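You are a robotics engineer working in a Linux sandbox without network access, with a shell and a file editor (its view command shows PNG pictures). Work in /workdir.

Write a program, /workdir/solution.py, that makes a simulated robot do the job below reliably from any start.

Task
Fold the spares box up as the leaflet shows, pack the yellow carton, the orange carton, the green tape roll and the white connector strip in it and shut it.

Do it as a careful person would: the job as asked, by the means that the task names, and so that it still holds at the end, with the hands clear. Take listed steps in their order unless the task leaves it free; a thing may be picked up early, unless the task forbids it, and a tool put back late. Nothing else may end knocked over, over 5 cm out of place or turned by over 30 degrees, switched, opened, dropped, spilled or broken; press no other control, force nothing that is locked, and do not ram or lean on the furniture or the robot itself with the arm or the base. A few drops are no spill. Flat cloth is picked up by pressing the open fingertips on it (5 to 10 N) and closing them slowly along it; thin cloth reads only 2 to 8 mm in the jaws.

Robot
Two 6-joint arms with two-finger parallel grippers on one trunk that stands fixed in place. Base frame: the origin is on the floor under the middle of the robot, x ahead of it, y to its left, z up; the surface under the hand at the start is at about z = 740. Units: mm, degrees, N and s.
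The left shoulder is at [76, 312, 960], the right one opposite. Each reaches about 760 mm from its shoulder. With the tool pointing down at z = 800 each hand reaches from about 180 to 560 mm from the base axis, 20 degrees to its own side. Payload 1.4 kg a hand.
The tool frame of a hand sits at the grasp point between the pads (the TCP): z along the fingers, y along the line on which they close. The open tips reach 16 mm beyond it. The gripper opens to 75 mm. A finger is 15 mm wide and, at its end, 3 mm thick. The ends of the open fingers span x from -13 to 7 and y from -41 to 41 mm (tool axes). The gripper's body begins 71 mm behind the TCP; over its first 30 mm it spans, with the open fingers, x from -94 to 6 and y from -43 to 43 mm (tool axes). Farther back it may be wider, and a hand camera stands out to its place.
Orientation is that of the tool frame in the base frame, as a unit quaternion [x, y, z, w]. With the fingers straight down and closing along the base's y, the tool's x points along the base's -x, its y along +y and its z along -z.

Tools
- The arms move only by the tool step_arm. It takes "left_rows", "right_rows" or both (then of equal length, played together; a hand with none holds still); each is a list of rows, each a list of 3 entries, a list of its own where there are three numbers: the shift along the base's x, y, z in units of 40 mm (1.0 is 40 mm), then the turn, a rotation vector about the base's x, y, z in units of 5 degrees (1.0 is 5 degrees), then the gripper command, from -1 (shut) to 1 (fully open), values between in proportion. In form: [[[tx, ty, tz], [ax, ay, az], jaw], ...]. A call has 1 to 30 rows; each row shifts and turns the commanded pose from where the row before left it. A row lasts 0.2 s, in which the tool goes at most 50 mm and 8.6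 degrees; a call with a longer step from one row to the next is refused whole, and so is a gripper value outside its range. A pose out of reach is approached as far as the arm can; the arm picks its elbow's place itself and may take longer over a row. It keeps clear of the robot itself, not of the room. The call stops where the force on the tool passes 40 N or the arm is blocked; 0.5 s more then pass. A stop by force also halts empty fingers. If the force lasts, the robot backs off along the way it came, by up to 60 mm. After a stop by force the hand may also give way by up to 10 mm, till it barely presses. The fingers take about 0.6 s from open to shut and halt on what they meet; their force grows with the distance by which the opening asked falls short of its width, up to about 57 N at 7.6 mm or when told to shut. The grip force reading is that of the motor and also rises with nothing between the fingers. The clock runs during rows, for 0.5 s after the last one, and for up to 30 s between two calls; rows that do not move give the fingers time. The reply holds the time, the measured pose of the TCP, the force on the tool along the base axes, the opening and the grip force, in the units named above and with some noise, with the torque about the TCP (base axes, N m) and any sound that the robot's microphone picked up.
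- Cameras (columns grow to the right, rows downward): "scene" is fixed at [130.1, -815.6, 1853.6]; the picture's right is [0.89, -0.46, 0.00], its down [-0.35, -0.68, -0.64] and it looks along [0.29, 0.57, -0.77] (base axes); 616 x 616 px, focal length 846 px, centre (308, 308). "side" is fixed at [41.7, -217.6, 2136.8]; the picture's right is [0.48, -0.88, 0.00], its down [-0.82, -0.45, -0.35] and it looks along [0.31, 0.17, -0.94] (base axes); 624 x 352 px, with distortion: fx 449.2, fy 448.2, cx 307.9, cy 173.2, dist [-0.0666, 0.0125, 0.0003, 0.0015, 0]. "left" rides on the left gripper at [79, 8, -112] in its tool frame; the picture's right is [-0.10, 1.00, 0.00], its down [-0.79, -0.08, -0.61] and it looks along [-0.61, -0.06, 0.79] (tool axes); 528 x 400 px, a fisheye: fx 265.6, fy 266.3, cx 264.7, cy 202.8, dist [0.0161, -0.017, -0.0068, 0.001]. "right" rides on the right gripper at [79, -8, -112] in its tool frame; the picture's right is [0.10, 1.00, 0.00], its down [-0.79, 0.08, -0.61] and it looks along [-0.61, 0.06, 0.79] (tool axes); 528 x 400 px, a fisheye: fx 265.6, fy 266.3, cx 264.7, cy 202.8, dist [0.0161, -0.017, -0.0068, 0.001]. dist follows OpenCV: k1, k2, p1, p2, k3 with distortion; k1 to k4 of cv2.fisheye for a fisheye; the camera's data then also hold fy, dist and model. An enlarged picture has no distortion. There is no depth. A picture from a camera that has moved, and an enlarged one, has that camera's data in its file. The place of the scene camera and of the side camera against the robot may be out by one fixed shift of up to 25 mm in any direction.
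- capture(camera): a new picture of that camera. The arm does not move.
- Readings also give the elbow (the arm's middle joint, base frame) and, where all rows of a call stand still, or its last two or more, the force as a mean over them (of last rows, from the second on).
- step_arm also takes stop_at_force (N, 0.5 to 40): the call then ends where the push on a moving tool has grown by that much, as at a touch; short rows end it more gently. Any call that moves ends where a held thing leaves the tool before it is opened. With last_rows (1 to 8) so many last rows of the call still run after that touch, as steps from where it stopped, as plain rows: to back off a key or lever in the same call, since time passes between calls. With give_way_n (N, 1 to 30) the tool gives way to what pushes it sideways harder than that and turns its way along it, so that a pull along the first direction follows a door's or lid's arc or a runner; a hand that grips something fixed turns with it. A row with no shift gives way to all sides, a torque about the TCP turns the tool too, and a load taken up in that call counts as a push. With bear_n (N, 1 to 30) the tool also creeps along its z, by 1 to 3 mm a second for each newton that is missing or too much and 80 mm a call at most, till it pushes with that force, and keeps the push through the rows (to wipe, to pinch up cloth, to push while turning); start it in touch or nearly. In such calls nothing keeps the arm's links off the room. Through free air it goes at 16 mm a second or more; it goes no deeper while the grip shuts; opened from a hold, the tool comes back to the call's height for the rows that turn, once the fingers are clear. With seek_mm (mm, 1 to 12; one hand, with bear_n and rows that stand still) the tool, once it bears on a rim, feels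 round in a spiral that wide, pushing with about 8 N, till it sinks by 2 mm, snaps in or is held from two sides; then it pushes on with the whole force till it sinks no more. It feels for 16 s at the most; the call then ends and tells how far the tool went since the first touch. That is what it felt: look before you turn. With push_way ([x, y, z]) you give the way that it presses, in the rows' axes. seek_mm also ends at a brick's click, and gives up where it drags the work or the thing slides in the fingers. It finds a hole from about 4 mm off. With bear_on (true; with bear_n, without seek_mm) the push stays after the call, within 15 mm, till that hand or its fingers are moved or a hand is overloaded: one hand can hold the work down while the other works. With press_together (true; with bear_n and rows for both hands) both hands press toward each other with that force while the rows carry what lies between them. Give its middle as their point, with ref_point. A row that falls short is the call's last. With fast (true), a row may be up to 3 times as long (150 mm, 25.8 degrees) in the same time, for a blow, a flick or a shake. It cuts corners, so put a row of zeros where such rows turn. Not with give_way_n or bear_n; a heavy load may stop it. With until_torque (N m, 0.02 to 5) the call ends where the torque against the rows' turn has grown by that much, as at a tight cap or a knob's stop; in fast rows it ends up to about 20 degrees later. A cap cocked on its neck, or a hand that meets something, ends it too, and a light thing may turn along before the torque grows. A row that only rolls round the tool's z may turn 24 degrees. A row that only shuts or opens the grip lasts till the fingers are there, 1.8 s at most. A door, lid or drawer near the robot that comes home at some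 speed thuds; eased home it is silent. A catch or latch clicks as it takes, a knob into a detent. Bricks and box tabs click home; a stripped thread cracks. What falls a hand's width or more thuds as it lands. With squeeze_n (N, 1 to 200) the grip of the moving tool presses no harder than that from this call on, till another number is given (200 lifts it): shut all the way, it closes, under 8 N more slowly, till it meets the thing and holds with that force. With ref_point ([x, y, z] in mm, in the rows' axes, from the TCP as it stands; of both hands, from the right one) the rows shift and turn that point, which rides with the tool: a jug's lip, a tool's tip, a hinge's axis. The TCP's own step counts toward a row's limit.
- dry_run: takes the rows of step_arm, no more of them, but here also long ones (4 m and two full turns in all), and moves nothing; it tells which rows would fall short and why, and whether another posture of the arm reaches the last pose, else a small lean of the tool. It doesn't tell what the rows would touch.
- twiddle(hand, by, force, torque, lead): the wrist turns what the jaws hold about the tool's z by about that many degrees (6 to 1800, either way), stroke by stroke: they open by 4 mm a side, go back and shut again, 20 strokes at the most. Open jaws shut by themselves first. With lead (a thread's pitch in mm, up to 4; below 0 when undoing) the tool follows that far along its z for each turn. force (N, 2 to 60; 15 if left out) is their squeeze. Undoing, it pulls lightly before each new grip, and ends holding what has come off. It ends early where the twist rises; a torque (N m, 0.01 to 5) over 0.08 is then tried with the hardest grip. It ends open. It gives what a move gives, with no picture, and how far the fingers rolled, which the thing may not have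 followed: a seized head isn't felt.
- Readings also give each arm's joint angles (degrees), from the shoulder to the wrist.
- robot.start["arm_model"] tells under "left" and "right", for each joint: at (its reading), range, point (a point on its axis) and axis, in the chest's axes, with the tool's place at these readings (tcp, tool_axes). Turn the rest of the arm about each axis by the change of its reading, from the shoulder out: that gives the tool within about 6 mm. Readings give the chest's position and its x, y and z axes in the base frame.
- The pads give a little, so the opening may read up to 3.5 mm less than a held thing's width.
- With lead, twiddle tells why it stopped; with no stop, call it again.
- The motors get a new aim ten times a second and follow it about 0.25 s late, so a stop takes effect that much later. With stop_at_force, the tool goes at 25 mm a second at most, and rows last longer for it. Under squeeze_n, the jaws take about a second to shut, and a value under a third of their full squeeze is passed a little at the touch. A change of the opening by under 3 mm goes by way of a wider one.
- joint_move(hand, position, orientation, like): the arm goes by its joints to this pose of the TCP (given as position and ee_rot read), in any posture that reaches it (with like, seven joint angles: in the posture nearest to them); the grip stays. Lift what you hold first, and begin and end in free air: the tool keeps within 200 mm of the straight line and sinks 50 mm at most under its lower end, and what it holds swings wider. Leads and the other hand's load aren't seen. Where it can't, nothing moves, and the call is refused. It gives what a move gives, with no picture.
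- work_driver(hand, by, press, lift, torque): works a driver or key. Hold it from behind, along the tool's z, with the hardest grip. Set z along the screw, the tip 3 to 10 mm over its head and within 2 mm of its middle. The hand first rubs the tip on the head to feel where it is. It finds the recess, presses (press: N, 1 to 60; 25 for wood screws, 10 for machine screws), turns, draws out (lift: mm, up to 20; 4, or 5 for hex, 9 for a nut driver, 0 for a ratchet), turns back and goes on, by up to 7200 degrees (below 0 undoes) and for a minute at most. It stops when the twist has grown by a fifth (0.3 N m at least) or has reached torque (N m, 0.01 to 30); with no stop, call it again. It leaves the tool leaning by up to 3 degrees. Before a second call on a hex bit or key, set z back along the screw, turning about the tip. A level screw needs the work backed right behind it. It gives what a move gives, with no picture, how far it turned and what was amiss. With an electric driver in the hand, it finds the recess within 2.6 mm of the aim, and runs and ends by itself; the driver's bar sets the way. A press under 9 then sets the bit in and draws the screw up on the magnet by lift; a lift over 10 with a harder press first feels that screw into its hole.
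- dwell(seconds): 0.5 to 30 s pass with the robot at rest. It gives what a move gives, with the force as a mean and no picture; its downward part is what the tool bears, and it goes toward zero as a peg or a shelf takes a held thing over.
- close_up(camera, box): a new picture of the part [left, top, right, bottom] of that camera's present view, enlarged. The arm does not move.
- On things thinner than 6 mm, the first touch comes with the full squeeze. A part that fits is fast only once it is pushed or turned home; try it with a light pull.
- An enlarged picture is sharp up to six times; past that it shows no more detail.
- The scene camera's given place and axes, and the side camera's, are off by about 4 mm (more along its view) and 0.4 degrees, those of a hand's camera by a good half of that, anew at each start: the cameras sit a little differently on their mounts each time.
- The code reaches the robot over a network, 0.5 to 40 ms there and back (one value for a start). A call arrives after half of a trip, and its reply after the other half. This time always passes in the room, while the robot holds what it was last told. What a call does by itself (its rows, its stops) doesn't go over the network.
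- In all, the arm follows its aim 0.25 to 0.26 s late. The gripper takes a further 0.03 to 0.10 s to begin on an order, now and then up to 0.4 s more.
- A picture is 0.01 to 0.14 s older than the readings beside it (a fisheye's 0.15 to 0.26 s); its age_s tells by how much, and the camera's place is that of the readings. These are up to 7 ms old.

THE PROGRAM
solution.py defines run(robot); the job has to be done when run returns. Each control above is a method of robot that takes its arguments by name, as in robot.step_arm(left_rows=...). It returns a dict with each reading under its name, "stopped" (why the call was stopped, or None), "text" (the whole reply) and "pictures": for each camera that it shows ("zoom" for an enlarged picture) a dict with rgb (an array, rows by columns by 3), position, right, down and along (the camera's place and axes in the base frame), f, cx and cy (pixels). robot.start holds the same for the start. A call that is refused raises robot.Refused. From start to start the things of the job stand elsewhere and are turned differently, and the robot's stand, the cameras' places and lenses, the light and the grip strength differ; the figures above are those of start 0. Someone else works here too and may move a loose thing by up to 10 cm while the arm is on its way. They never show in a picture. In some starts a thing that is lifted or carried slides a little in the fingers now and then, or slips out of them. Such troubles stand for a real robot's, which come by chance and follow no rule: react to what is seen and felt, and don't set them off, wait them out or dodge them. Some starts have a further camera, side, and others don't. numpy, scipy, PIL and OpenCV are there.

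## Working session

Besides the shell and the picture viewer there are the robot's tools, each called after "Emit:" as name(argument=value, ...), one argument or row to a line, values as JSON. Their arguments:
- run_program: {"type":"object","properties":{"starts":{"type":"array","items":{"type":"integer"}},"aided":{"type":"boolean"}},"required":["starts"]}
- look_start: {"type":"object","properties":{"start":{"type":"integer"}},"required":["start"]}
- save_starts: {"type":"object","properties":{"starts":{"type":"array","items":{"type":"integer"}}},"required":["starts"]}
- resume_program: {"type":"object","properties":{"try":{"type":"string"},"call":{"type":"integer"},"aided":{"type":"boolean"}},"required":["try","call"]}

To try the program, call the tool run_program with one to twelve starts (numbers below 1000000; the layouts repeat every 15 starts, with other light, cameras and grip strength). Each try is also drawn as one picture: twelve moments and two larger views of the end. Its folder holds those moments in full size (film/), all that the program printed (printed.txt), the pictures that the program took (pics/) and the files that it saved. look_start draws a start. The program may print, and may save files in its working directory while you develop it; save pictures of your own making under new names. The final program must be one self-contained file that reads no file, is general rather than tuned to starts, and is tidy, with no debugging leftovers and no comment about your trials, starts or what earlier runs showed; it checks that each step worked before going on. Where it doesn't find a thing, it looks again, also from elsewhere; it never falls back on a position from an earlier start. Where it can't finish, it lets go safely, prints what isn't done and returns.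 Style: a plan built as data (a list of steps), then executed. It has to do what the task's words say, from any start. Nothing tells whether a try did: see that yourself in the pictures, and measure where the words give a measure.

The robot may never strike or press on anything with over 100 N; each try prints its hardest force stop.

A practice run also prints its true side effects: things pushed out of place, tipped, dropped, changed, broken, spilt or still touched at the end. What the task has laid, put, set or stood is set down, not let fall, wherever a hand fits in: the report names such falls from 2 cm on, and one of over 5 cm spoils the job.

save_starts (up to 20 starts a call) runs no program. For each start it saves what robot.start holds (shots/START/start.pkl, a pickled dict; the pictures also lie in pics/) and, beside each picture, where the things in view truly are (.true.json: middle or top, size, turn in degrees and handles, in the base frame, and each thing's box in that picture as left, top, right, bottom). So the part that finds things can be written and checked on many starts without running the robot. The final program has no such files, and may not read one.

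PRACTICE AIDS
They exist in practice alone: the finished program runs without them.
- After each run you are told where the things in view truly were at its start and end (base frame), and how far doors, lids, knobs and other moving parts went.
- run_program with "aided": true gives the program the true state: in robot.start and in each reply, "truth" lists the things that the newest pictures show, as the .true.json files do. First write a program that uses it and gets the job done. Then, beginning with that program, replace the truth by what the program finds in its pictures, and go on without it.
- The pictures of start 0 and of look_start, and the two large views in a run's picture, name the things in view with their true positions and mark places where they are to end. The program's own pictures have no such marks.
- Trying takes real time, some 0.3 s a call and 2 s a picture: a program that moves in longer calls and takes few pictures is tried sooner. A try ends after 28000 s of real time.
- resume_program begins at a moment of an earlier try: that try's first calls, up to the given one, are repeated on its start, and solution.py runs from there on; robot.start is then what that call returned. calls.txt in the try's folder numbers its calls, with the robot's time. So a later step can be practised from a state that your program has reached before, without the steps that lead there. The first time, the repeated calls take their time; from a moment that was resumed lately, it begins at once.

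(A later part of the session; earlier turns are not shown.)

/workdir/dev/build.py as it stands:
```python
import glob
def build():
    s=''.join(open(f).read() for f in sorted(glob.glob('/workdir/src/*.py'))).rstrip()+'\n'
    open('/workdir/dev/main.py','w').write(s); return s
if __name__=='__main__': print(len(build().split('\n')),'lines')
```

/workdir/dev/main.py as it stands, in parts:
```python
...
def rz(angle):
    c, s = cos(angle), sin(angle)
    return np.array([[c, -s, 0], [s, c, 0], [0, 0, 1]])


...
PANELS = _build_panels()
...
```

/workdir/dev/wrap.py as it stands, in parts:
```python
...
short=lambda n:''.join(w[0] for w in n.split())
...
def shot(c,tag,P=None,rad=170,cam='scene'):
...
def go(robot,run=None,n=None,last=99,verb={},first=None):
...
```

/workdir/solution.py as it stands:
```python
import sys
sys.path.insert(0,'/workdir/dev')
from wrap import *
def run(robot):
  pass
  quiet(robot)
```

View /workdir/dev/a.png

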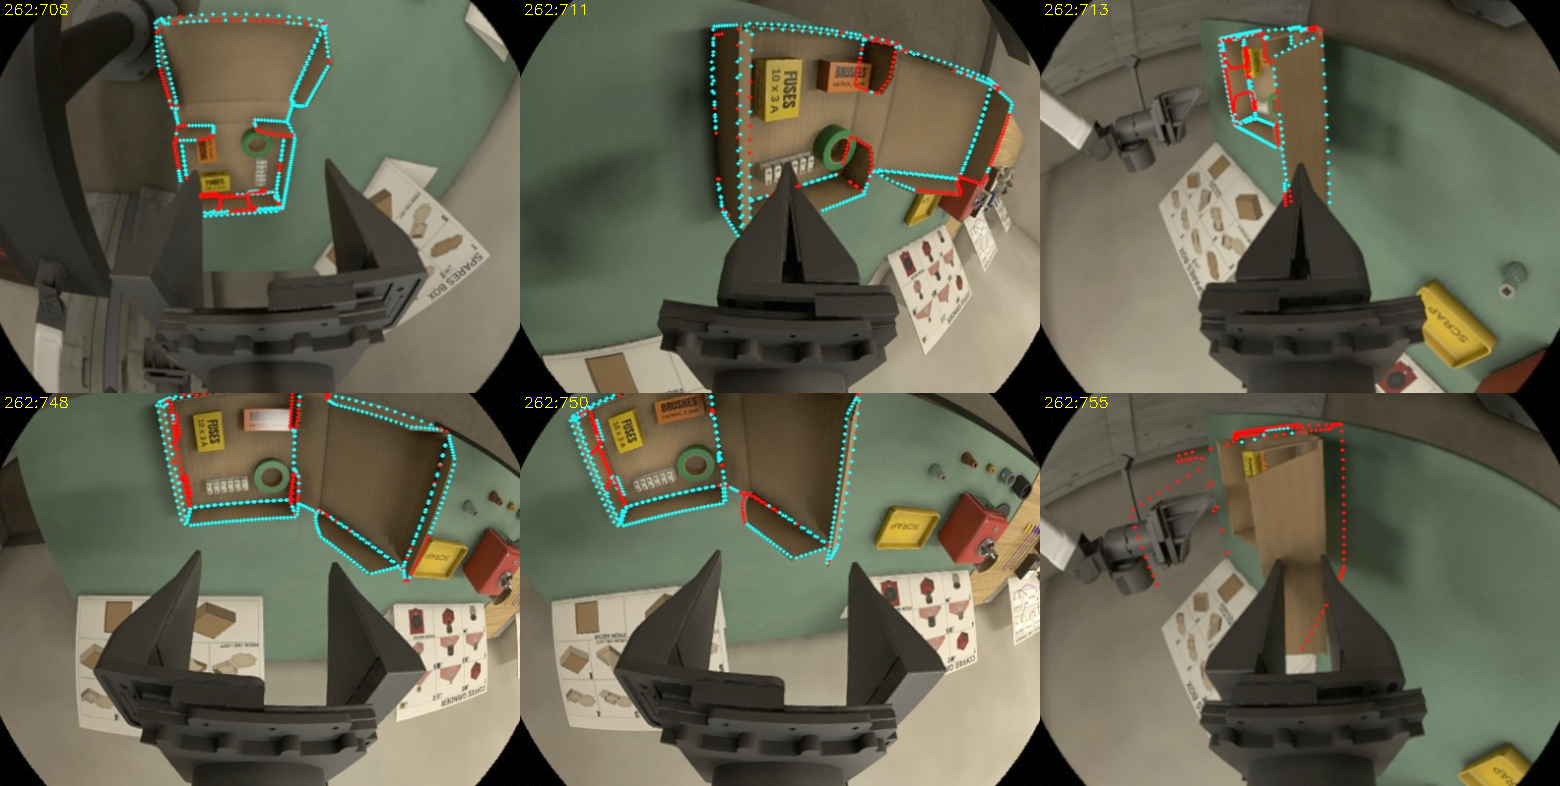

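```bash
cd /workdir/dev && cat sol.sh all.sh; cat wrap.py | head -330
```

```text
#!/bin/bash
# sol.sh "go-args" ["extra line"]
cat > /workdir/solution.py <<E2
import sys
sys.path.insert(0,'/workdir/dev')
from wrap import *
def run(robot):
  ${2:-STOP.append(1)}
  go(robot$1)
E2
python3 /workdir/dev/build.py
#!/bin/bash
# all.sh ["go-args"] ["extra line"]: quiet run with real recovery
cat > /workdir/solution.py <<E2
import sys
sys.path.insert(0,'/workdir/dev')
from wrap import *
def run(robot):
  ${2:-pass}
  quiet(robot$1)
E2
python3 /workdir/dev/build.py
import sys,pickle,os,time,zlib
sys.path.insert(0,'/workdir/dev')
import main
from main import *
np.set_printoptions(precision=1,suppress=True,linewidth=200)
LASTV=[0]; LOG=[]; CK={}; TR={}; FRESH={}
short=lambda n:''.join(w[0] for w in n.split())
def note(r):
    if 'truth' in r:
        FRESH.clear(); FRESH.update({t['name'].replace('spares box ',''):t for t in r['truth']}); TR.update(FRESH)
_call=Cell.call
def call(s,name,**k):
    F0=getattr(s,'F',None); r=_call(s,name,**k); s.n=getattr(s,'n',0)+1; note(r); s.last=r if name!='capture' and name!='close_up' else None; s.last and s.last.pop('pictures',0); s.F={h:np.array(r[h+'_force']) for h in SIDE} if 'left_force' in r else F0
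    if name in('capture','close_up'): s.lastpic=r['pictures'].get(k['camera'])
    else:
        x=[l for l in r['text'].split('\n') if not l.startswith(('left_','right_','chest','time')) and 'joints allow' not in l and 'stops so far' not in l and 'stopped in' not in l]
        if x or r['stopped']: print('   !!',s.n,(r['stopped'] or '').replace('stopped in ','').replace(' hand)',')').split(';')[0].split('(the read')[0].replace('the force on the tool passed its limit at','force')[:70],x or '',*((F0[s.holder],s.F[s.holder]) if s.holder and r['stopped'] else ()))
    return r
Cell.call=call
def draw(rgb,B,v,S=1):
    im=cv2.resize(rgb[...,::-1],None,fx=S,fy=S,interpolation=cv2.INTER_CUBIC); B.aim(v); o=B.outline(v)
    if len(o.panel):
        f=v.edge_strength(o,1).max(1)>.09
        for p,k in zip(o.pixels,f): cv2.circle(im,tuple(int(x) for x in ((p+.5)*S-.5)*16),20,(255,255,0) if k else (0,0,255),-1,cv2.LINE_AA,4)
    return im
_pic=Cell.picture
def picture(s,h):
    v=LASTV[0]=_pic(s,h); v.n=s.n; v.pic=s.lastpic; del s.lastpic
    if not MOCK: LOG.append(dict(n=s.n,pic=dict(v.pic,rgb=cv2.imencode('.png',v.pic['rgb'])[1]),hand=h,motors=v.motors,way=v.way,gap=s.arms[h].gap,belief=pickle.dumps(s.belief),truth=dict(FRESH)))
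    return v
Cell.picture=picture
_upd=Belief.update; MOCK=[]
def update(s,v,loose=(),share=.5):
    if MOCK: return True
    ok=_upd(s,v,loose,share); LOG and LOG[-1].update(loose=loose)
    if hasattr(v,'n'):
        cv2.imwrite(f'v{v.n:04d}_{v.hand[0]}.jpg',draw(v.pic['rgb'],s,v)); s.sup=s.support(v).sum(1)
        if not ok: print('   NOFIT',v.n,s.sup)
    return ok
Belief.update=update
_shows=Belief.shows; _agr=Belief.agreement
Belief.shows=lambda s,*a:bool(MOCK) or _shows(s,*a)
Belief.agreement=lambda s,v:0 if MOCK else _agr(s,v)
def ckpt(c,tag=''):
    r=c.robot; c.robot=None; CK[c.n]=zlib.compress(pickle.dumps((c,TR)),1); c.robot=r; tag is None or (print('CK',c.n,tag) if not MOCK else print('|'+tag[5:]+'|',end=' '))
def unck(b):
    r=pickle.loads(b if b[0]==128 else zlib.decompress(b))
    if r[0].table and not hasattr(r[0].table,'berth'): r[0].table.berth=8
    return r
def begin(robot,run=None,n=None):
    if run:
        import glob; old=pickle.load(open((glob.glob(f'/workdir/runs/{run}/ck.pkl')+glob.glob(f'/workdir/runs/{run}*/ck.pkl'))[0],'rb')); CK.update({k:v for k,v in old.items() if k<=n}); c,t=unck(old[n]); TR.update(t); c.robot=robot; c.belief.heeded=np.ones(15,bool); c.earlier=getattr(c,'earlier',None); c.clicked=getattr(c,'clicked',c.step>6); c.letdowns=getattr(c,'letdowns',Counter()); c.overviews=getattr(c,'overviews',Counter()); c.handled=getattr(c,'handled',set(c.packed)); [setattr(a,'goal',a.goal._replace(lever=np.zeros(3))) for a in c.arms.values()]
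    else: c=Cell(robot); c.n=0
    robot.cell=c; note(robot.start); return c
def end(): pickle.dump(CK,open('ck.pkl','wb')); pickle.dump(LOG,open('log.pkl','wb'))
def state(c,t='',names=None):
    B=c.belief; b=FRESH.get('spares box')
    print(c.n,t,'%d,%d,%d'%tuple(B.place.round()),'/%d,%d,%d t%d'%(*b['centre'][:2],b['yaw'],b['tilt']) if b else '',' '.join('%s=%d/%s'%(short(n),round(B.angle(n)),'%d'%round(FRESH[n]['now']) if n in FRESH else '?') for n in (names or PANELS) if names or abs(B.angle(n))>3 or abs(FRESH.get(n,{}).get('now',0))>3),getattr(B,'sup',''))
def shot(c,tag,P=None,rad=170,cam='scene'):
    if MOCK: return
    import mot
    if cam in SIDE:
        v=_pic(c,cam); del c.lastpic; c.belief.aim(v); q=v.project(P); k=rad*266/length(P-v.eye)
        try: r=c.call('close_up',camera=cam,box=[int(x) for x in np.clip([q[0]-k,q[1]-k,q[0]+k,q[1]+k],0,[528,400]*2)]); cv2.imwrite(f'v{c.n:04d}_s{tag}.jpg',r['pictures']['zoom']['rgb'][...,::-1])
        except c.robot.Refused: print('no view',q)
        return
    p=c.fixed[cam]; P=np.r_[c.belief.place[:2],770] if P is None else P
    r=c.call('close_up',camera=cam,box=[int(x) for x in mot.zbox(p,P,rad)]); cv2.imwrite(f'v{c.n:04d}_s{tag}.jpg',r['pictures']['zoom']['rgb'][...,::-1])
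def mkview(l): return View(l['pic'],l['hand'],l['motors'],l['way'],l.get('gap',0))
def load(run):
    L=pickle.load(open(f'/workdir/runs/{run}/log.pkl','rb'))
    for l in L: l['pic']['rgb']=cv2.imdecode(l['pic']['rgb'],1)
    return L
VERB=[0]
_follow=Cell.follow
def follow(s,h,legs,place):
    out=[]
    def spy():
      for leg in legs:
        yield leg
        a=s.arms[OTHER[h] if leg.helping else h]; d=(a.pose().tip-a.goal.tip)@rz(place[2]); gf=s.last[a.hand+'_gripper_force'] if s.last else 0
        if VERB[0]>1 and not MOCK:
            seen={}
            for cam in VERB[1:] or ['scene']: shot(s,cam[:2],np.r_[place[:2],790]+rz(place[2])[:,1]*AT[0],VERB[0],cam); seen.update(FRESH)
            FRESH.update(seen)
        if leg.pause!=SETTLE and (VERB[0] or leg.pause): out.append('g%.0f%s%s'%(a.gap,'/%.0fN'%gf if VERB[0] else '','(%d,%d,%d)'%tuple(d.round())+('F%d,%d,%d'%tuple((a.goal.force@rz(place[2])).round()) if 'most' in leg.options else '') if VERB[0] else '')+''.join(' %s%.0f'%(short(n),FRESH[n]['now']) for n in getattr(s,'watch',[]) if n in FRESH)+(' T%d'%FRESH['spares box']['tilt'] if FRESH.get('spares box',{}).get('tilt',0)>2 else ''))
    try: _follow(s,h,spy(),place)
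    finally: MOCK or print(s.n,' ',h[0],' | '.join(out),end='\n' if VERB[0] else ' ')
Cell.follow=follow; AT=[0]
_co=Cell._carry_out
NCO=[99999]
def co(s,ch,goal=None):
    NCO[0]-=1
    if NCO[0]<0: raise StopIteration
    s.watch=list(ch.way.folds); s.watch=LID[:3] if 'lid' in s.watch else FRONT+SIDES if len(s.watch)==2 and 'wall top' in ch.way.moves else FRONT[:3] if set(FRONT[:3])&set(s.watch) else s.watch
    print('[%s %s m%.0f%s]'%(ch.hand[0],short(next(iter(ch.way.folds))) if goal is None else 'slide %d,%d,%d'%tuple(goal),ch.way.merit,' held' if ch.hold else ''),end=' '); r=_co(s,ch,goal); MOCK or ckpt(s,None); return r
Cell._carry_out=co
_insp=Cell.inspect
def inspect(s,h):
    _insp(s,h)
    if not MOCK: state(s,'seen',getattr(s,'watch',0) or ['lid']); v=LASTV[0]; cv2.imwrite(f'v{v.n:04d}_{h[0]}.jpg',draw(v.pic['rgb'],s.belief,v))
Cell.inspect=inspect
_look=Cell.look
Cell.look=lambda s,*a,**k:bool(MOCK) or _look(s,*a,**k)
def fmt(p): return ','.join('%d'%x for x in np.round(p))
def tp(n): return fmt([*TR[n]['centre'][:2],TR[n]['yaw']])+' z%d t%d'%(TR[n]['centre'][2],TR[n].get('tilt',0)) if n in FRESH else '?'
_pu=main.pick_up
def pu(c,g):
    print('[%s pick %s t%d l%d s%d]'%(g.hand[0],g.name[:5],*g[2:]),end=' '); r=_pu(c,g); MOCK or print(c.n,r,'gap',c.arms[g.hand].gap,fmt(c.loose.get(g.name,[0]*3)),'/',tp(g.name),end=' '); return r
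main.pick_up=pu
_sd=main.set_down
def sd(c,g,goal,box):
    print('->','box' if box else 'table',fmt(goal),end=' '); r=_sd(c,g,goal,box)
    if MOCK: SIM[g.name]=(np.array(goal,float),box)
    else: print(c.n,fmt(c.belief.place*box+rz(c.belief.place[2]*box)@goal),'/',tp(g.name),'' if r else 'LOST')
    return r
main.set_down=sd; SIM={}
_carry=main.carry
def carry_(c,*a):
    _carry(c,*a); MOCK or ckpt(c,None)
main.carry=carry_
_dn=main.draw_nearer
def dn(c,n):
    k=c.n; r=_dn(c,n)
    if c.n>k: print('[drag %s]'%n[:5],c.n,r,fmt(c.loose.get(n,[0]*3)),'/',tp(n)); MOCK or ckpt(c,None)
    return r
main.draw_nearer=dn
_rec=main.recover
def rec(c):
    print('\nFAILED at',c.n,sys.exc_info()[1])
    if STOP or MOCK: raise StopIteration
    _rec(c)
main.recover=rec; STOP=[]
def quiet(robot,*a,**k):
    import contextlib,traceback
    with open('trace.txt','w') as f, contextlib.redirect_stdout(f):
        try: go(robot,*a,**{'verb':{i:[1] for i in range(20)},**k})
        except Exception: print('UNDONE crash',traceback.format_exc()[-600:].replace('\n','|'))
    T=open('trace.txt').read(); print(re.findall(r'CK \d+ step \d+',T)[-1:],*re.findall(r'(?:FAILED|UNDONE).*',T),sep='\n')
def go(robot,run=None,n=None,last=99,verb={},first=None):
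    c=begin(robot,run,n); t=time.time()
    if not run: c.fixed={k:{a:b for a,b in v.items()} for k,v in robot.start['pictures'].items() if k in('scene','side')}; c.step=0
    if first is not None: c.step=first
    try:
        for k in range(c.step,min(last+1,len(PLAN))):
            VERB[:]=verb.get(k,[0]); r=attempt(c,PLAN[k]); c.step=k+1
            if r: print('UNDONE',k,r); break
            if k==0 and not MOCK: state(c,'survey',['lid']); print({n[0]:fmt(p) for n,p in c.loose.items()})
            ckpt(c,'step %d'%k+(' %.0fs'%(time.time()-t) if MOCK else '')); t=time.time()
    except StopIteration: pass
    finally: end()
    return c
def sync(c,sp=1.5):
    if MOCK: return
    for n in list(PANELS)[1:]:
        if n in FRESH: c.belief._reset(6+NUMBER[n],FRESH[n]['now'],sp)
def cheat():
    def look(s,h,loose=(),astray=0):
        v=s.picture(h); sync(s); LOG and LOG[-1].update(all=dict(TR)); s.belief.update(v); LOG and LOG[-1].update(loose=loose); return True
    Cell.look=look
def why(c,hand,way,place):
    fr=panel_frames(place,c.belief.angles); out=[]; now={}
    for leg in way.legs:
        h=OTHER[hand] if leg.helping else hand
        for p in ([leg.poses[0]] if h not in now else [])+[leg.poses[-1]]:
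            p=placed(p,place); q,m=inverse(h,p.tip,p.rot); b=now[h]=arm_balls(h,q,p.gap); body=b[b[:,3]>6]; o=np.array([n not in way.touches for n in PANELS])
            pc=np.where(o,panel_clearance(fr,b[b[:,2]>758]),99); lim=np.minimum(q-JOINT_LOW,JOINT_HIGH-q)
            d={('q%d'%(lim.argmin()+1) if lim.min()==m else 'far'):m,'shelf':shelf_clearance(b),'obst':c.room_round(b,c.loose),'edge':c.table.margin(b[b[:,2]<749])-3,'table':(body[:,2]-body[:,3]).min()-740,short(list(PANELS)[pc.argmin()]):pc.min()}
            if len(now)>1: d['arms']=clearance(*now.values())
            k=min(d,key=d.get); out.append('%s:%s%d'%(h[0],k+'=',d[k]))
    return ' '.join(out)

EACH={}
_work=Arm.work
def work(a,*p,**k):
    try: _work(a,*p,**k)
    finally:
        c=a.cell
        if EACH and not MOCK and getattr(c,'watch',0):
            place=c.belief.place; gf=c.last[a.hand+'_gripper_force'] if c.last else 0; d=(a.pose().tip-a.goal.tip)@rz(place[2]); EACH['k']=EACH.get('k',0)+1
            if EACH['k']>0 and EACH['k']%EACH.get('every',1)==0:
                shot(c,'e',np.r_[place[:2],790]+rz(place[2])[:,1]*AT[0],110,EACH['cam'])
                g=(a.goal.tip+a.goal.rot@a.goal.lever-np.r_[place[:2],740])@rz(place[2])
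                print(c.n,'@%s'%fmt(g[1:]),'g%.0f/%.0f'%(a.gap,gf),'d'+fmt(d),'F'+fmt(a.goal.force@rz(place[2])),' '.join('%s%.0f'%(short(n),FRESH[n]['now']) for n in c.watch if n in FRESH))
Arm.work=work

_rs=Arm.restart
def rs(a,gap):
    if hasattr(a,'aim') and not MOCK and a.cell.holder!=a.hand and abs(a.aim-a.motors).max()>2.5: print('      lag',a.hand[0],fmt(a.aim-a.motors),'mm',fmt(forward(a.hand,a.aim).tip-forward(a.hand,a.motors).tip),'q',fmt(a.motors),'g%.0f/%.0f'%(a.gap,gap))
    _rs(a,gap)
Arm.restart=rs

_sr=main.set_right
def sr(c,g,goal):
    print('RIGHT',g.name[:5],fmt(goal),'was',fmt(c.packed[g.name]),end=' '); _sr(c,g,goal); print('now',fmt(c.packed.get(g.name,[0]*3)))
main.set_right=sr
```

```bash
cd /workdir/dev && ./sol.sh ",'138_start262',708,verb={11:[130,'scene']}" "STOP.append(1); AT[0]=50"
```

```text
2244 lines
```

Emit:
resume_program(
  try="138_start262",
  call=708,
  aided=true,
)

```text
start 262: the program ran to its end; ended at 1747 s after 40 calls; force stops 0; side effects: sb box roll is still touched; sb box lid is still touched; picture: runs/139_start262/film.png
truly, at the start (base frame, mm): spares box middle [487.0, -249.0, 741.0], turned -20.0 degrees; yellow carton middle [536.0, 178.0, 749.0], turned 167.0 degrees; spares box inside top [488.0, -248.0, 743.0], turned -20.0 degrees; orange carton middle [496.0, 292.0, 749.0], turned -88.0 degrees; green tape roll middle [340.0, 126.0, 749.0], turned 28.0 degrees; white connector strip middle [610.0, 120.0, 748.0], turned 164.0 degrees; spares box left back ear middle [420.0, -112.0, 741.0], turned to 0.0 degrees (shut 90.0, open 0.0); spares box left side middle [384.0, -211.0, 741.0], turned to 0.0 degrees (shut 90.0, open 0.0); spares box left lid wing middle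 [466.0, -18.0, 741.0], turned to 0.0 degrees (shut 90.0, open 0.0); brass thumb nut middle [405.0, 515.0, 747.0], turned -90.0 degrees; rusty burr middle [405.0, 425.0, 755.0], turned -90.0 degrees; spares box back wall middle [524.0, -150.0, 741.0], turned to -0.0 degrees (shut 90.0, open 0.0); spares box left front ear middle [346.0, -312.0, 741.0], turned to -0.0 degrees (shut 90.0, open 0.0); ring burr middle [405.0, 590.0, 752.0], turned -90.0 degrees; spares box lid middle [559.0, -56.0, 741.0], turned to 0.0 degrees (shut 90.0, open 0.0); new burr middle [450.0, 355.0, 755.0], turned -90.0 degrees
truly, at the end (base frame, mm): spares box middle [433.0, -102.0, 741.0], turned 8.0 degrees; yellow carton middle [402.0, -138.0, 752.0], turned 9.0 degrees; spares box inside top [432.0, -100.0, 743.0], turned 8.0 degrees; orange carton middle [381.0, -66.0, 752.0], turned 97.0 degrees; green tape roll middle [462.0, -49.0, 752.0], turned 3.0 degrees; white connector strip middle [482.0, -110.0, 751.0], turned -81.0 degrees; spares box wall top middle [443.0, -179.0, 789.0], turned to 93.4 degrees (shut 90.0, open 0.0); spares box back wall middle [421.0, -22.0, 766.0], turned to 90.8 degrees (shut 90.0, open 0.0); spares box front wall middle [444.0, -183.0, 766.0], turned to 90.6 degrees (shut 90.0, open 0.0); spares box inner wall middle [443.0, -176.0, 765.0], turned to 85.7 degrees (shut 90.0, open 0.0); spares box right front ear middle [500.0, -172.0, 766.0], turned to 90.1 degrees (shut 90.0, open 0.0); spares box left back ear middle [363.0, -35.0, 766.0], turned to 95.0 degrees (shut 90.0, open 0.0); spares box right back ear middle [481.0, -19.0, 766.0], turned to 94.7 degrees (shut 90.0, open 0.0); spares box left front ear middle [387.0, -188.0, 766.0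], turned to 90.1 degrees (shut 90.0, open 0.0); spares box lid middle [428.0, -73.0, 847.0], turned to 41.0 degrees (shut 90.0, open 0.0); spares box lid flap middle [438.0, -142.0, 900.0], turned to 58.6 degrees (shut 90.0, open 0.0)
truly, parts that move: spares box left back ear turns from 90 (shut) to 0 (open) degrees: 0 at the start, -5.8 to 152.6 on the way, 95 at the end; spares box left side turns from 90 (shut) to 0 (open) degrees: 0 at the start, 0 to 138.5 on the way, 89.7 at the end; spares box left lid wing turns from 90 (shut) to 0 (open) degrees: 0 at the start, -0.5 to 162.6 on the way, 97.2 at the end; spares box back wall turns from 90 (shut) to 0 (open) degrees: -0 at the start, -5.4 to 90.8 on the way, 90.8 at the end; spares box left front ear turns from 90 (shut) to 0 (open) degrees: -0 at the start, -5.6 to 140.5 on the way, 90.1 at the end; spares box lid turns from 90 (shut) to 0 (open) degrees: 0 at the start, -0.3 to 41 on the way, 41 at the end; spares box inner wall turns from 90 (shut) to 0 (open) degrees: 0 at the start, -0.1 to 111.2 on the way, 85.7 at the end; spares box wall top turns from 90 (shut) to 0 (open) degrees: -0 at the start, -3.9 to 96.4 on the way, 93.4 at the end
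[l bw m27] 748   l g0/42N(-1,-1,-1) l11 lf59 | g0/43N(-3,0,-1) l11 lf59 | g0/43N(-5,4,-5) bw39 l20 | g0/43N(1,0,3)F1,-3,1 bw90 l24 | g22/0N(-2,2,-2) bw45 l13 | g22/0N(-3,2,-1)F1,-3,0 bw90 l22

FAILED at 748 the card does not give way
```

```bash
cd /workdir/dev && ls ../runs/139_start262 ../runs/139_start262/film; cat sheet.py; cat ../runs/139_start262/calls.txt | tail -12 | cut -c1-200
```

```text
../runs/139_start262:
calls.txt
ck.pkl
film
film.png
log.pkl
pics
printed.txt
solution.py
v0711_r.jpg
v0713_l.jpg
v0718_ssc.jpg
v0721_ssc.jpg
v0723_ssc.jpg
v0725_ssc.jpg
v0733_ssc.jpg
v0735_ssc.jpg
v0741_ssc.jpg

../runs/139_start262/film:
00_0s.png
01_48s.png
02_113s.png
03_162s.png
04_247s.png
05_401s.png
06_576s.png
07_889s.png
08_1050s.png
09_1233s.png
10_1522s.png
11_1747s.png
import sys,glob,cv2,numpy as np,os
# sheet.py [run] [pattern] [cols] [size]
run=sys.argv[1] if len(sys.argv)>1 and sys.argv[1]!='-' else os.path.basename(sorted(glob.glob('/workdir/runs/*'))[-1])
pat=sys.argv[2] if len(sys.argv)>2 else '*'; cols=int(sys.argv[3]) if len(sys.argv)>3 else 4; S=int(sys.argv[4]) if len(sys.argv)>4 else 400
fs=sorted(set(sum([glob.glob(f'/workdir/runs/{run}*/v{p}.jpg') for p in pat.split(',')],[]))); ims=[cv2.imread(f) for f in fs]
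H=max(int(S*i.shape[0]/i.shape[1]) for i in ims); cols=min(cols,len(fs))
W=np.zeros(((len(fs)+cols-1)//cols*H,cols*S,3),'u1')
for k,(f,i) in enumerate(zip(fs,ims)):
    i=cv2.resize(i,(S,int(S*i.shape[0]/i.shape[1])),interpolation=cv2.INTER_AREA); i=(255*(i/255.)**.75).astype('u1')
    cv2.putText(i,(f.split('/')[-2].split('start')[-1]+':' if '*' in run else '')+os.path.basename(f)[1:-4],(3,14),0,.45,(0,255,255),1); W[k//cols*H:k//cols*H+i.shape[0],k%cols*S:k%cols*S+S]=i
cv2.imwrite('/workdir/dev/a.png',W); print(len(fs),W.shape)
737 1736.7 s step_arm
738 1738.1 s step_arm
739 1739.2 s step_arm
740 1740.1 s step_arm
741 1740.2 s close_up
742 1741.1 s step_arm
743 1742.0 s step_arm
744 1743.0 s step_arm
745 1743.9 s step_arm
746 1745.0 s step_arm
747 1746.1 s step_arm
748 1747.2 s step_arm
```

View /workdir/runs/139_start262/film.png

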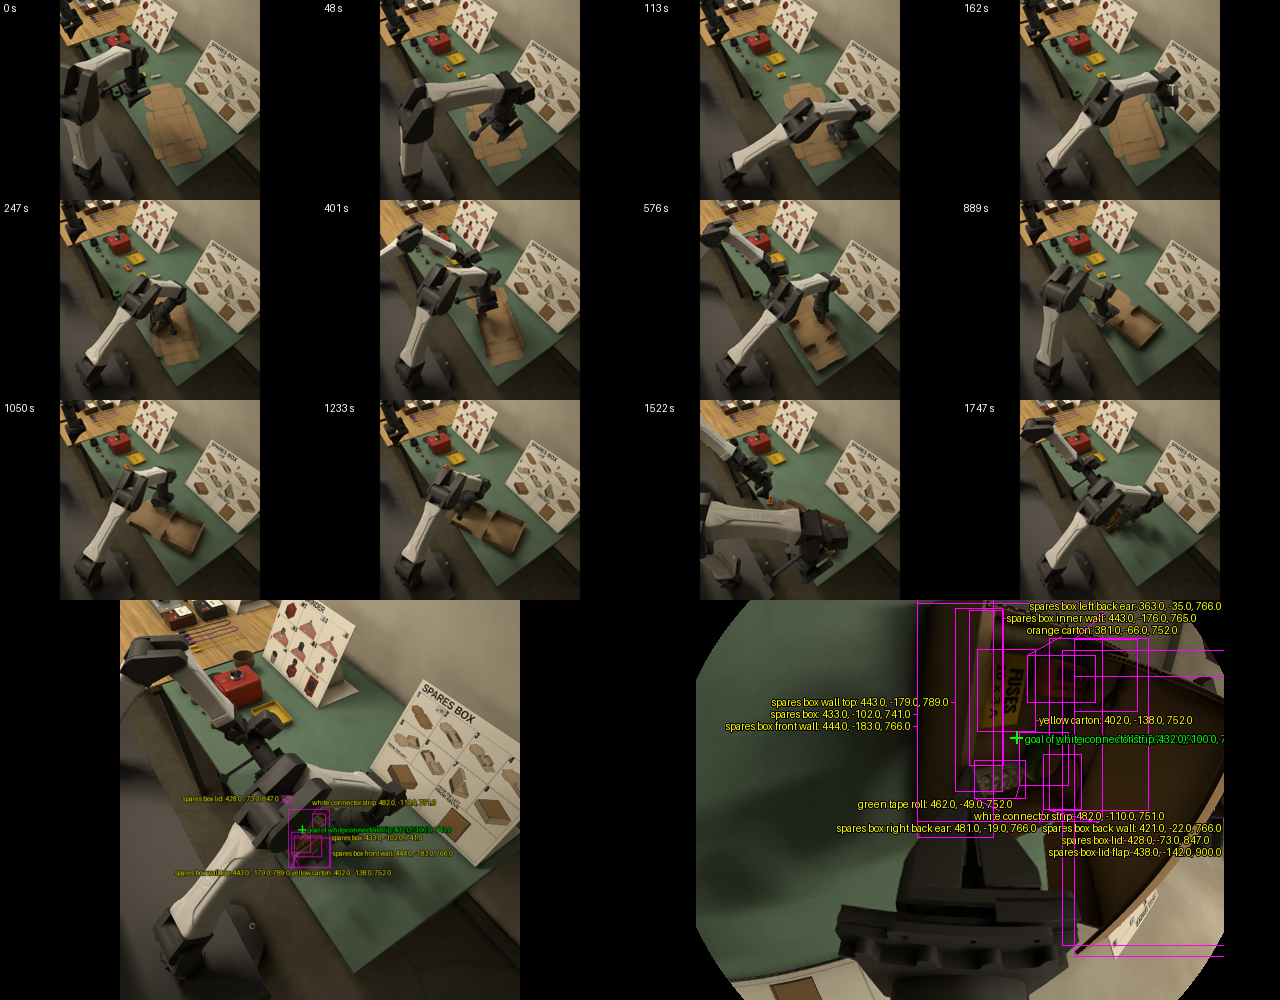

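```bash
cd /workdir/dev && cat > /workdir/solution.py <<'EOF'
import sys
sys.path.insert(0,'/workdir/dev')
from wrap import *
def run(robot):
  STOP.append(1)
  c=go(robot,'138_start262',708,verb={11:[1]})
  pl=c.belief.place
  for cam in ('right','left'):
    for u in (86,-86):
      shot(c,cam[0]+str(u),np.r_[pl[:2],790]+rz(pl[2])@[u,55,0],70,cam); print({short(n):FRESH[n]['now'] for n in PANELS if n in FRESH})
  for u in (86,-86): shot(c,'sc',np.r_[pl[:2],790]+rz(pl[2])@[u,55,0],70,'scene')
EOF
```

```text
(no output)
```

Emit:
resume_program(
  try="138_start262",
  call=708,
  aided=true,
)

```text
start 262: the program ran to its end; ended at 1747 s after 43 calls; force stops 0; side effects: sb box roll is still touched; sb box lid is still touched; picture: runs/140_start262/film.png
truly, at the start (base frame, mm): spares box middle [487.0, -249.0, 741.0], turned -20.0 degrees; yellow carton middle [536.0, 178.0, 749.0], turned 167.0 degrees; spares box inside top [488.0, -248.0, 743.0], turned -20.0 degrees; orange carton middle [496.0, 292.0, 749.0], turned -88.0 degrees; green tape roll middle [340.0, 126.0, 749.0], turned 28.0 degrees; white connector strip middle [610.0, 120.0, 748.0], turned 164.0 degrees; spares box left back ear middle [420.0, -112.0, 741.0], turned to 0.0 degrees (shut 90.0, open 0.0); spares box left side middle [384.0, -211.0, 741.0], turned to 0.0 degrees (shut 90.0, open 0.0); spares box left lid wing middle [466.0, -18.0, 741.0], turned to 0.0 degrees (shut 90.0, open 0.0); brass thumb nut middle [405.0, 515.0, 747.0], turned -90.0 degrees; rusty burr middle [405.0, 425.0, 755.0], turned -90.0 degrees; spares box back wall middle [524.0, -150.0, 741.0], turned to -0.0 degrees (shut 90.0, open 0.0); spares box left front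 ear middle [346.0, -312.0, 741.0], turned to -0.0 degrees (shut 90.0, open 0.0); ring burr middle [405.0, 590.0, 752.0], turned -90.0 degrees; spares box lid middle [559.0, -56.0, 741.0], turned to 0.0 degrees (shut 90.0, open 0.0); new burr middle [450.0, 355.0, 755.0], turned -90.0 degrees
truly, at the end (base frame, mm): spares box middle [433.0, -103.0, 741.0], turned 8.0 degrees; yellow carton middle [402.0, -138.0, 752.0], turned 9.0 degrees; spares box inside top [432.0, -101.0, 743.0], turned 8.0 degrees; orange carton middle [382.0, -67.0, 752.0], turned 96.0 degrees; green tape roll middle [462.0, -50.0, 752.0], turned 3.0 degrees; white connector strip middle [482.0, -111.0, 751.0], turned -81.0 degrees; spares box wall top middle [443.0, -179.0, 789.0], turned to 93.5 degrees (shut 90.0, open 0.0); spares box back wall middle [421.0, -22.0, 766.0], turned to 90.8 degrees (shut 90.0, open 0.0); spares box front wall middle [444.0, -183.0, 766.0], turned to 90.6 degrees (shut 90.0, open 0.0); spares box inner wall middle [443.0, -176.0, 765.0], turned to 85.6 degrees (shut 90.0, open 0.0); spares box left back ear middle [363.0, -36.0, 766.0], turned to 95.7 degrees (shut 90.0, open 0.0); spares box left front ear middle [387.0, -188.0, 766.0], turned to 90.1 degrees (shut 90.0, open 0.0); spares box right back ear middle [481.0, -19.0, 766.0], turned to 94.9 degrees (shut 90.0, open 0.0); spares box lid middle [429.0, -73.0, 847.0], turned to 41.0 degrees (shut 90.0, open 0.0); spares box lid flap middle [438.0, -143.0, 900.0], turned to 58.6 degrees (shut 90.0, open 0.0); spares box right side middle [518.0, -91.0, 766.0], turned to 89.7 degrees (shut 90.0, open 0.0)
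truly, parts that move: spares box left back ear turns from 90 (shut) to 0 (open) degrees: 0 at the start, 0 to 95.7 on the way, 95.7 at the end; spares box left side turns from 90 (shut) to 0 (open) degrees: 0 at the start, 0 to 89.7 on the way, 89.7 at the end; spares box left lid wing turns from 90 (shut) to 0 (open) degrees: 0 at the start, 0 to 97.3 on the way, 97.2 at the end; spares box back wall turns from 90 (shut) to 0 (open) degrees: -0 at the start, -0 to 90.8 on the way, 90.8 at the end; spares box left front ear turns from 90 (shut) to 0 (open) degrees: -0 at the start, -0 to 90.1 on the way, 90.1 at the end; spares box lid turns from 90 (shut) to 0 (open) degrees: 0 at the start, 0 to 41 on the way, 41 at the end; spares box lid flap turns from 90 (shut) to 0 (open) degrees: 58.6 at the start, 58.6 to 58.6 on the way, 58.6 at the end; spares box right lid wing turns from 90 (shut) to 0 (open) degrees: 78.8 at the start, 78.8 to 78.8 on the way, 78.8 at the end
[l bw m27] 741   l g0/42N(-3,-1,-1) l11 lf59 | g0/43N(-3,0,-2) l11 lf59 | g0/43N(-4,3,-5) bw39 l20 | g0/43N(1,-1,3)F1,-2,1 bw90 l24 | g22/0N(-1,1,0) bw45 l13 | g22/0N(-3,2,-1)F1,-3,0 bw90 l21

FAILED at 741 the card does not give way
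{'fw': 90.6, 'wt': 93.5, 'iw': 85.6, 'bw': 90.8, 'l': 41.0, 'lf': 58.6, 'rs': 89.7, 'rbe': 94.8, 'lfe': 90.1, 'lbe': 95.6}
{'fw': 90.6, 'wt': 93.5, 'iw': 85.6, 'bw': 90.8, 'l': 41.0, 'lf': 58.6, 'rs': 89.7, 'rbe': 94.8, 'lfe': 90.1, 'lbe': 95.6}
{'fw': 90.6, 'wt': 93.5, 'iw': 85.6, 'bw': 90.8, 'l': 41.0, 'lf': 58.6, 'rs': 89.7, 'rbe': 94.8, 'lfe': 90.1, 'lbe': 95.6}
{'fw': 90.6, 'wt': 93.5, 'iw': 85.6, 'bw': 90.8, 'l': 41.0, 'lf': 58.6, 'rs': 89.7, 'rbe': 94.8, 'lfe': 90.1, 'lbe': 95.7}
```

```bash
cd /workdir/dev && python3 sheet.py 140 '*_s*' 3 500
```

```text
6 (1000, 1500, 3)
```

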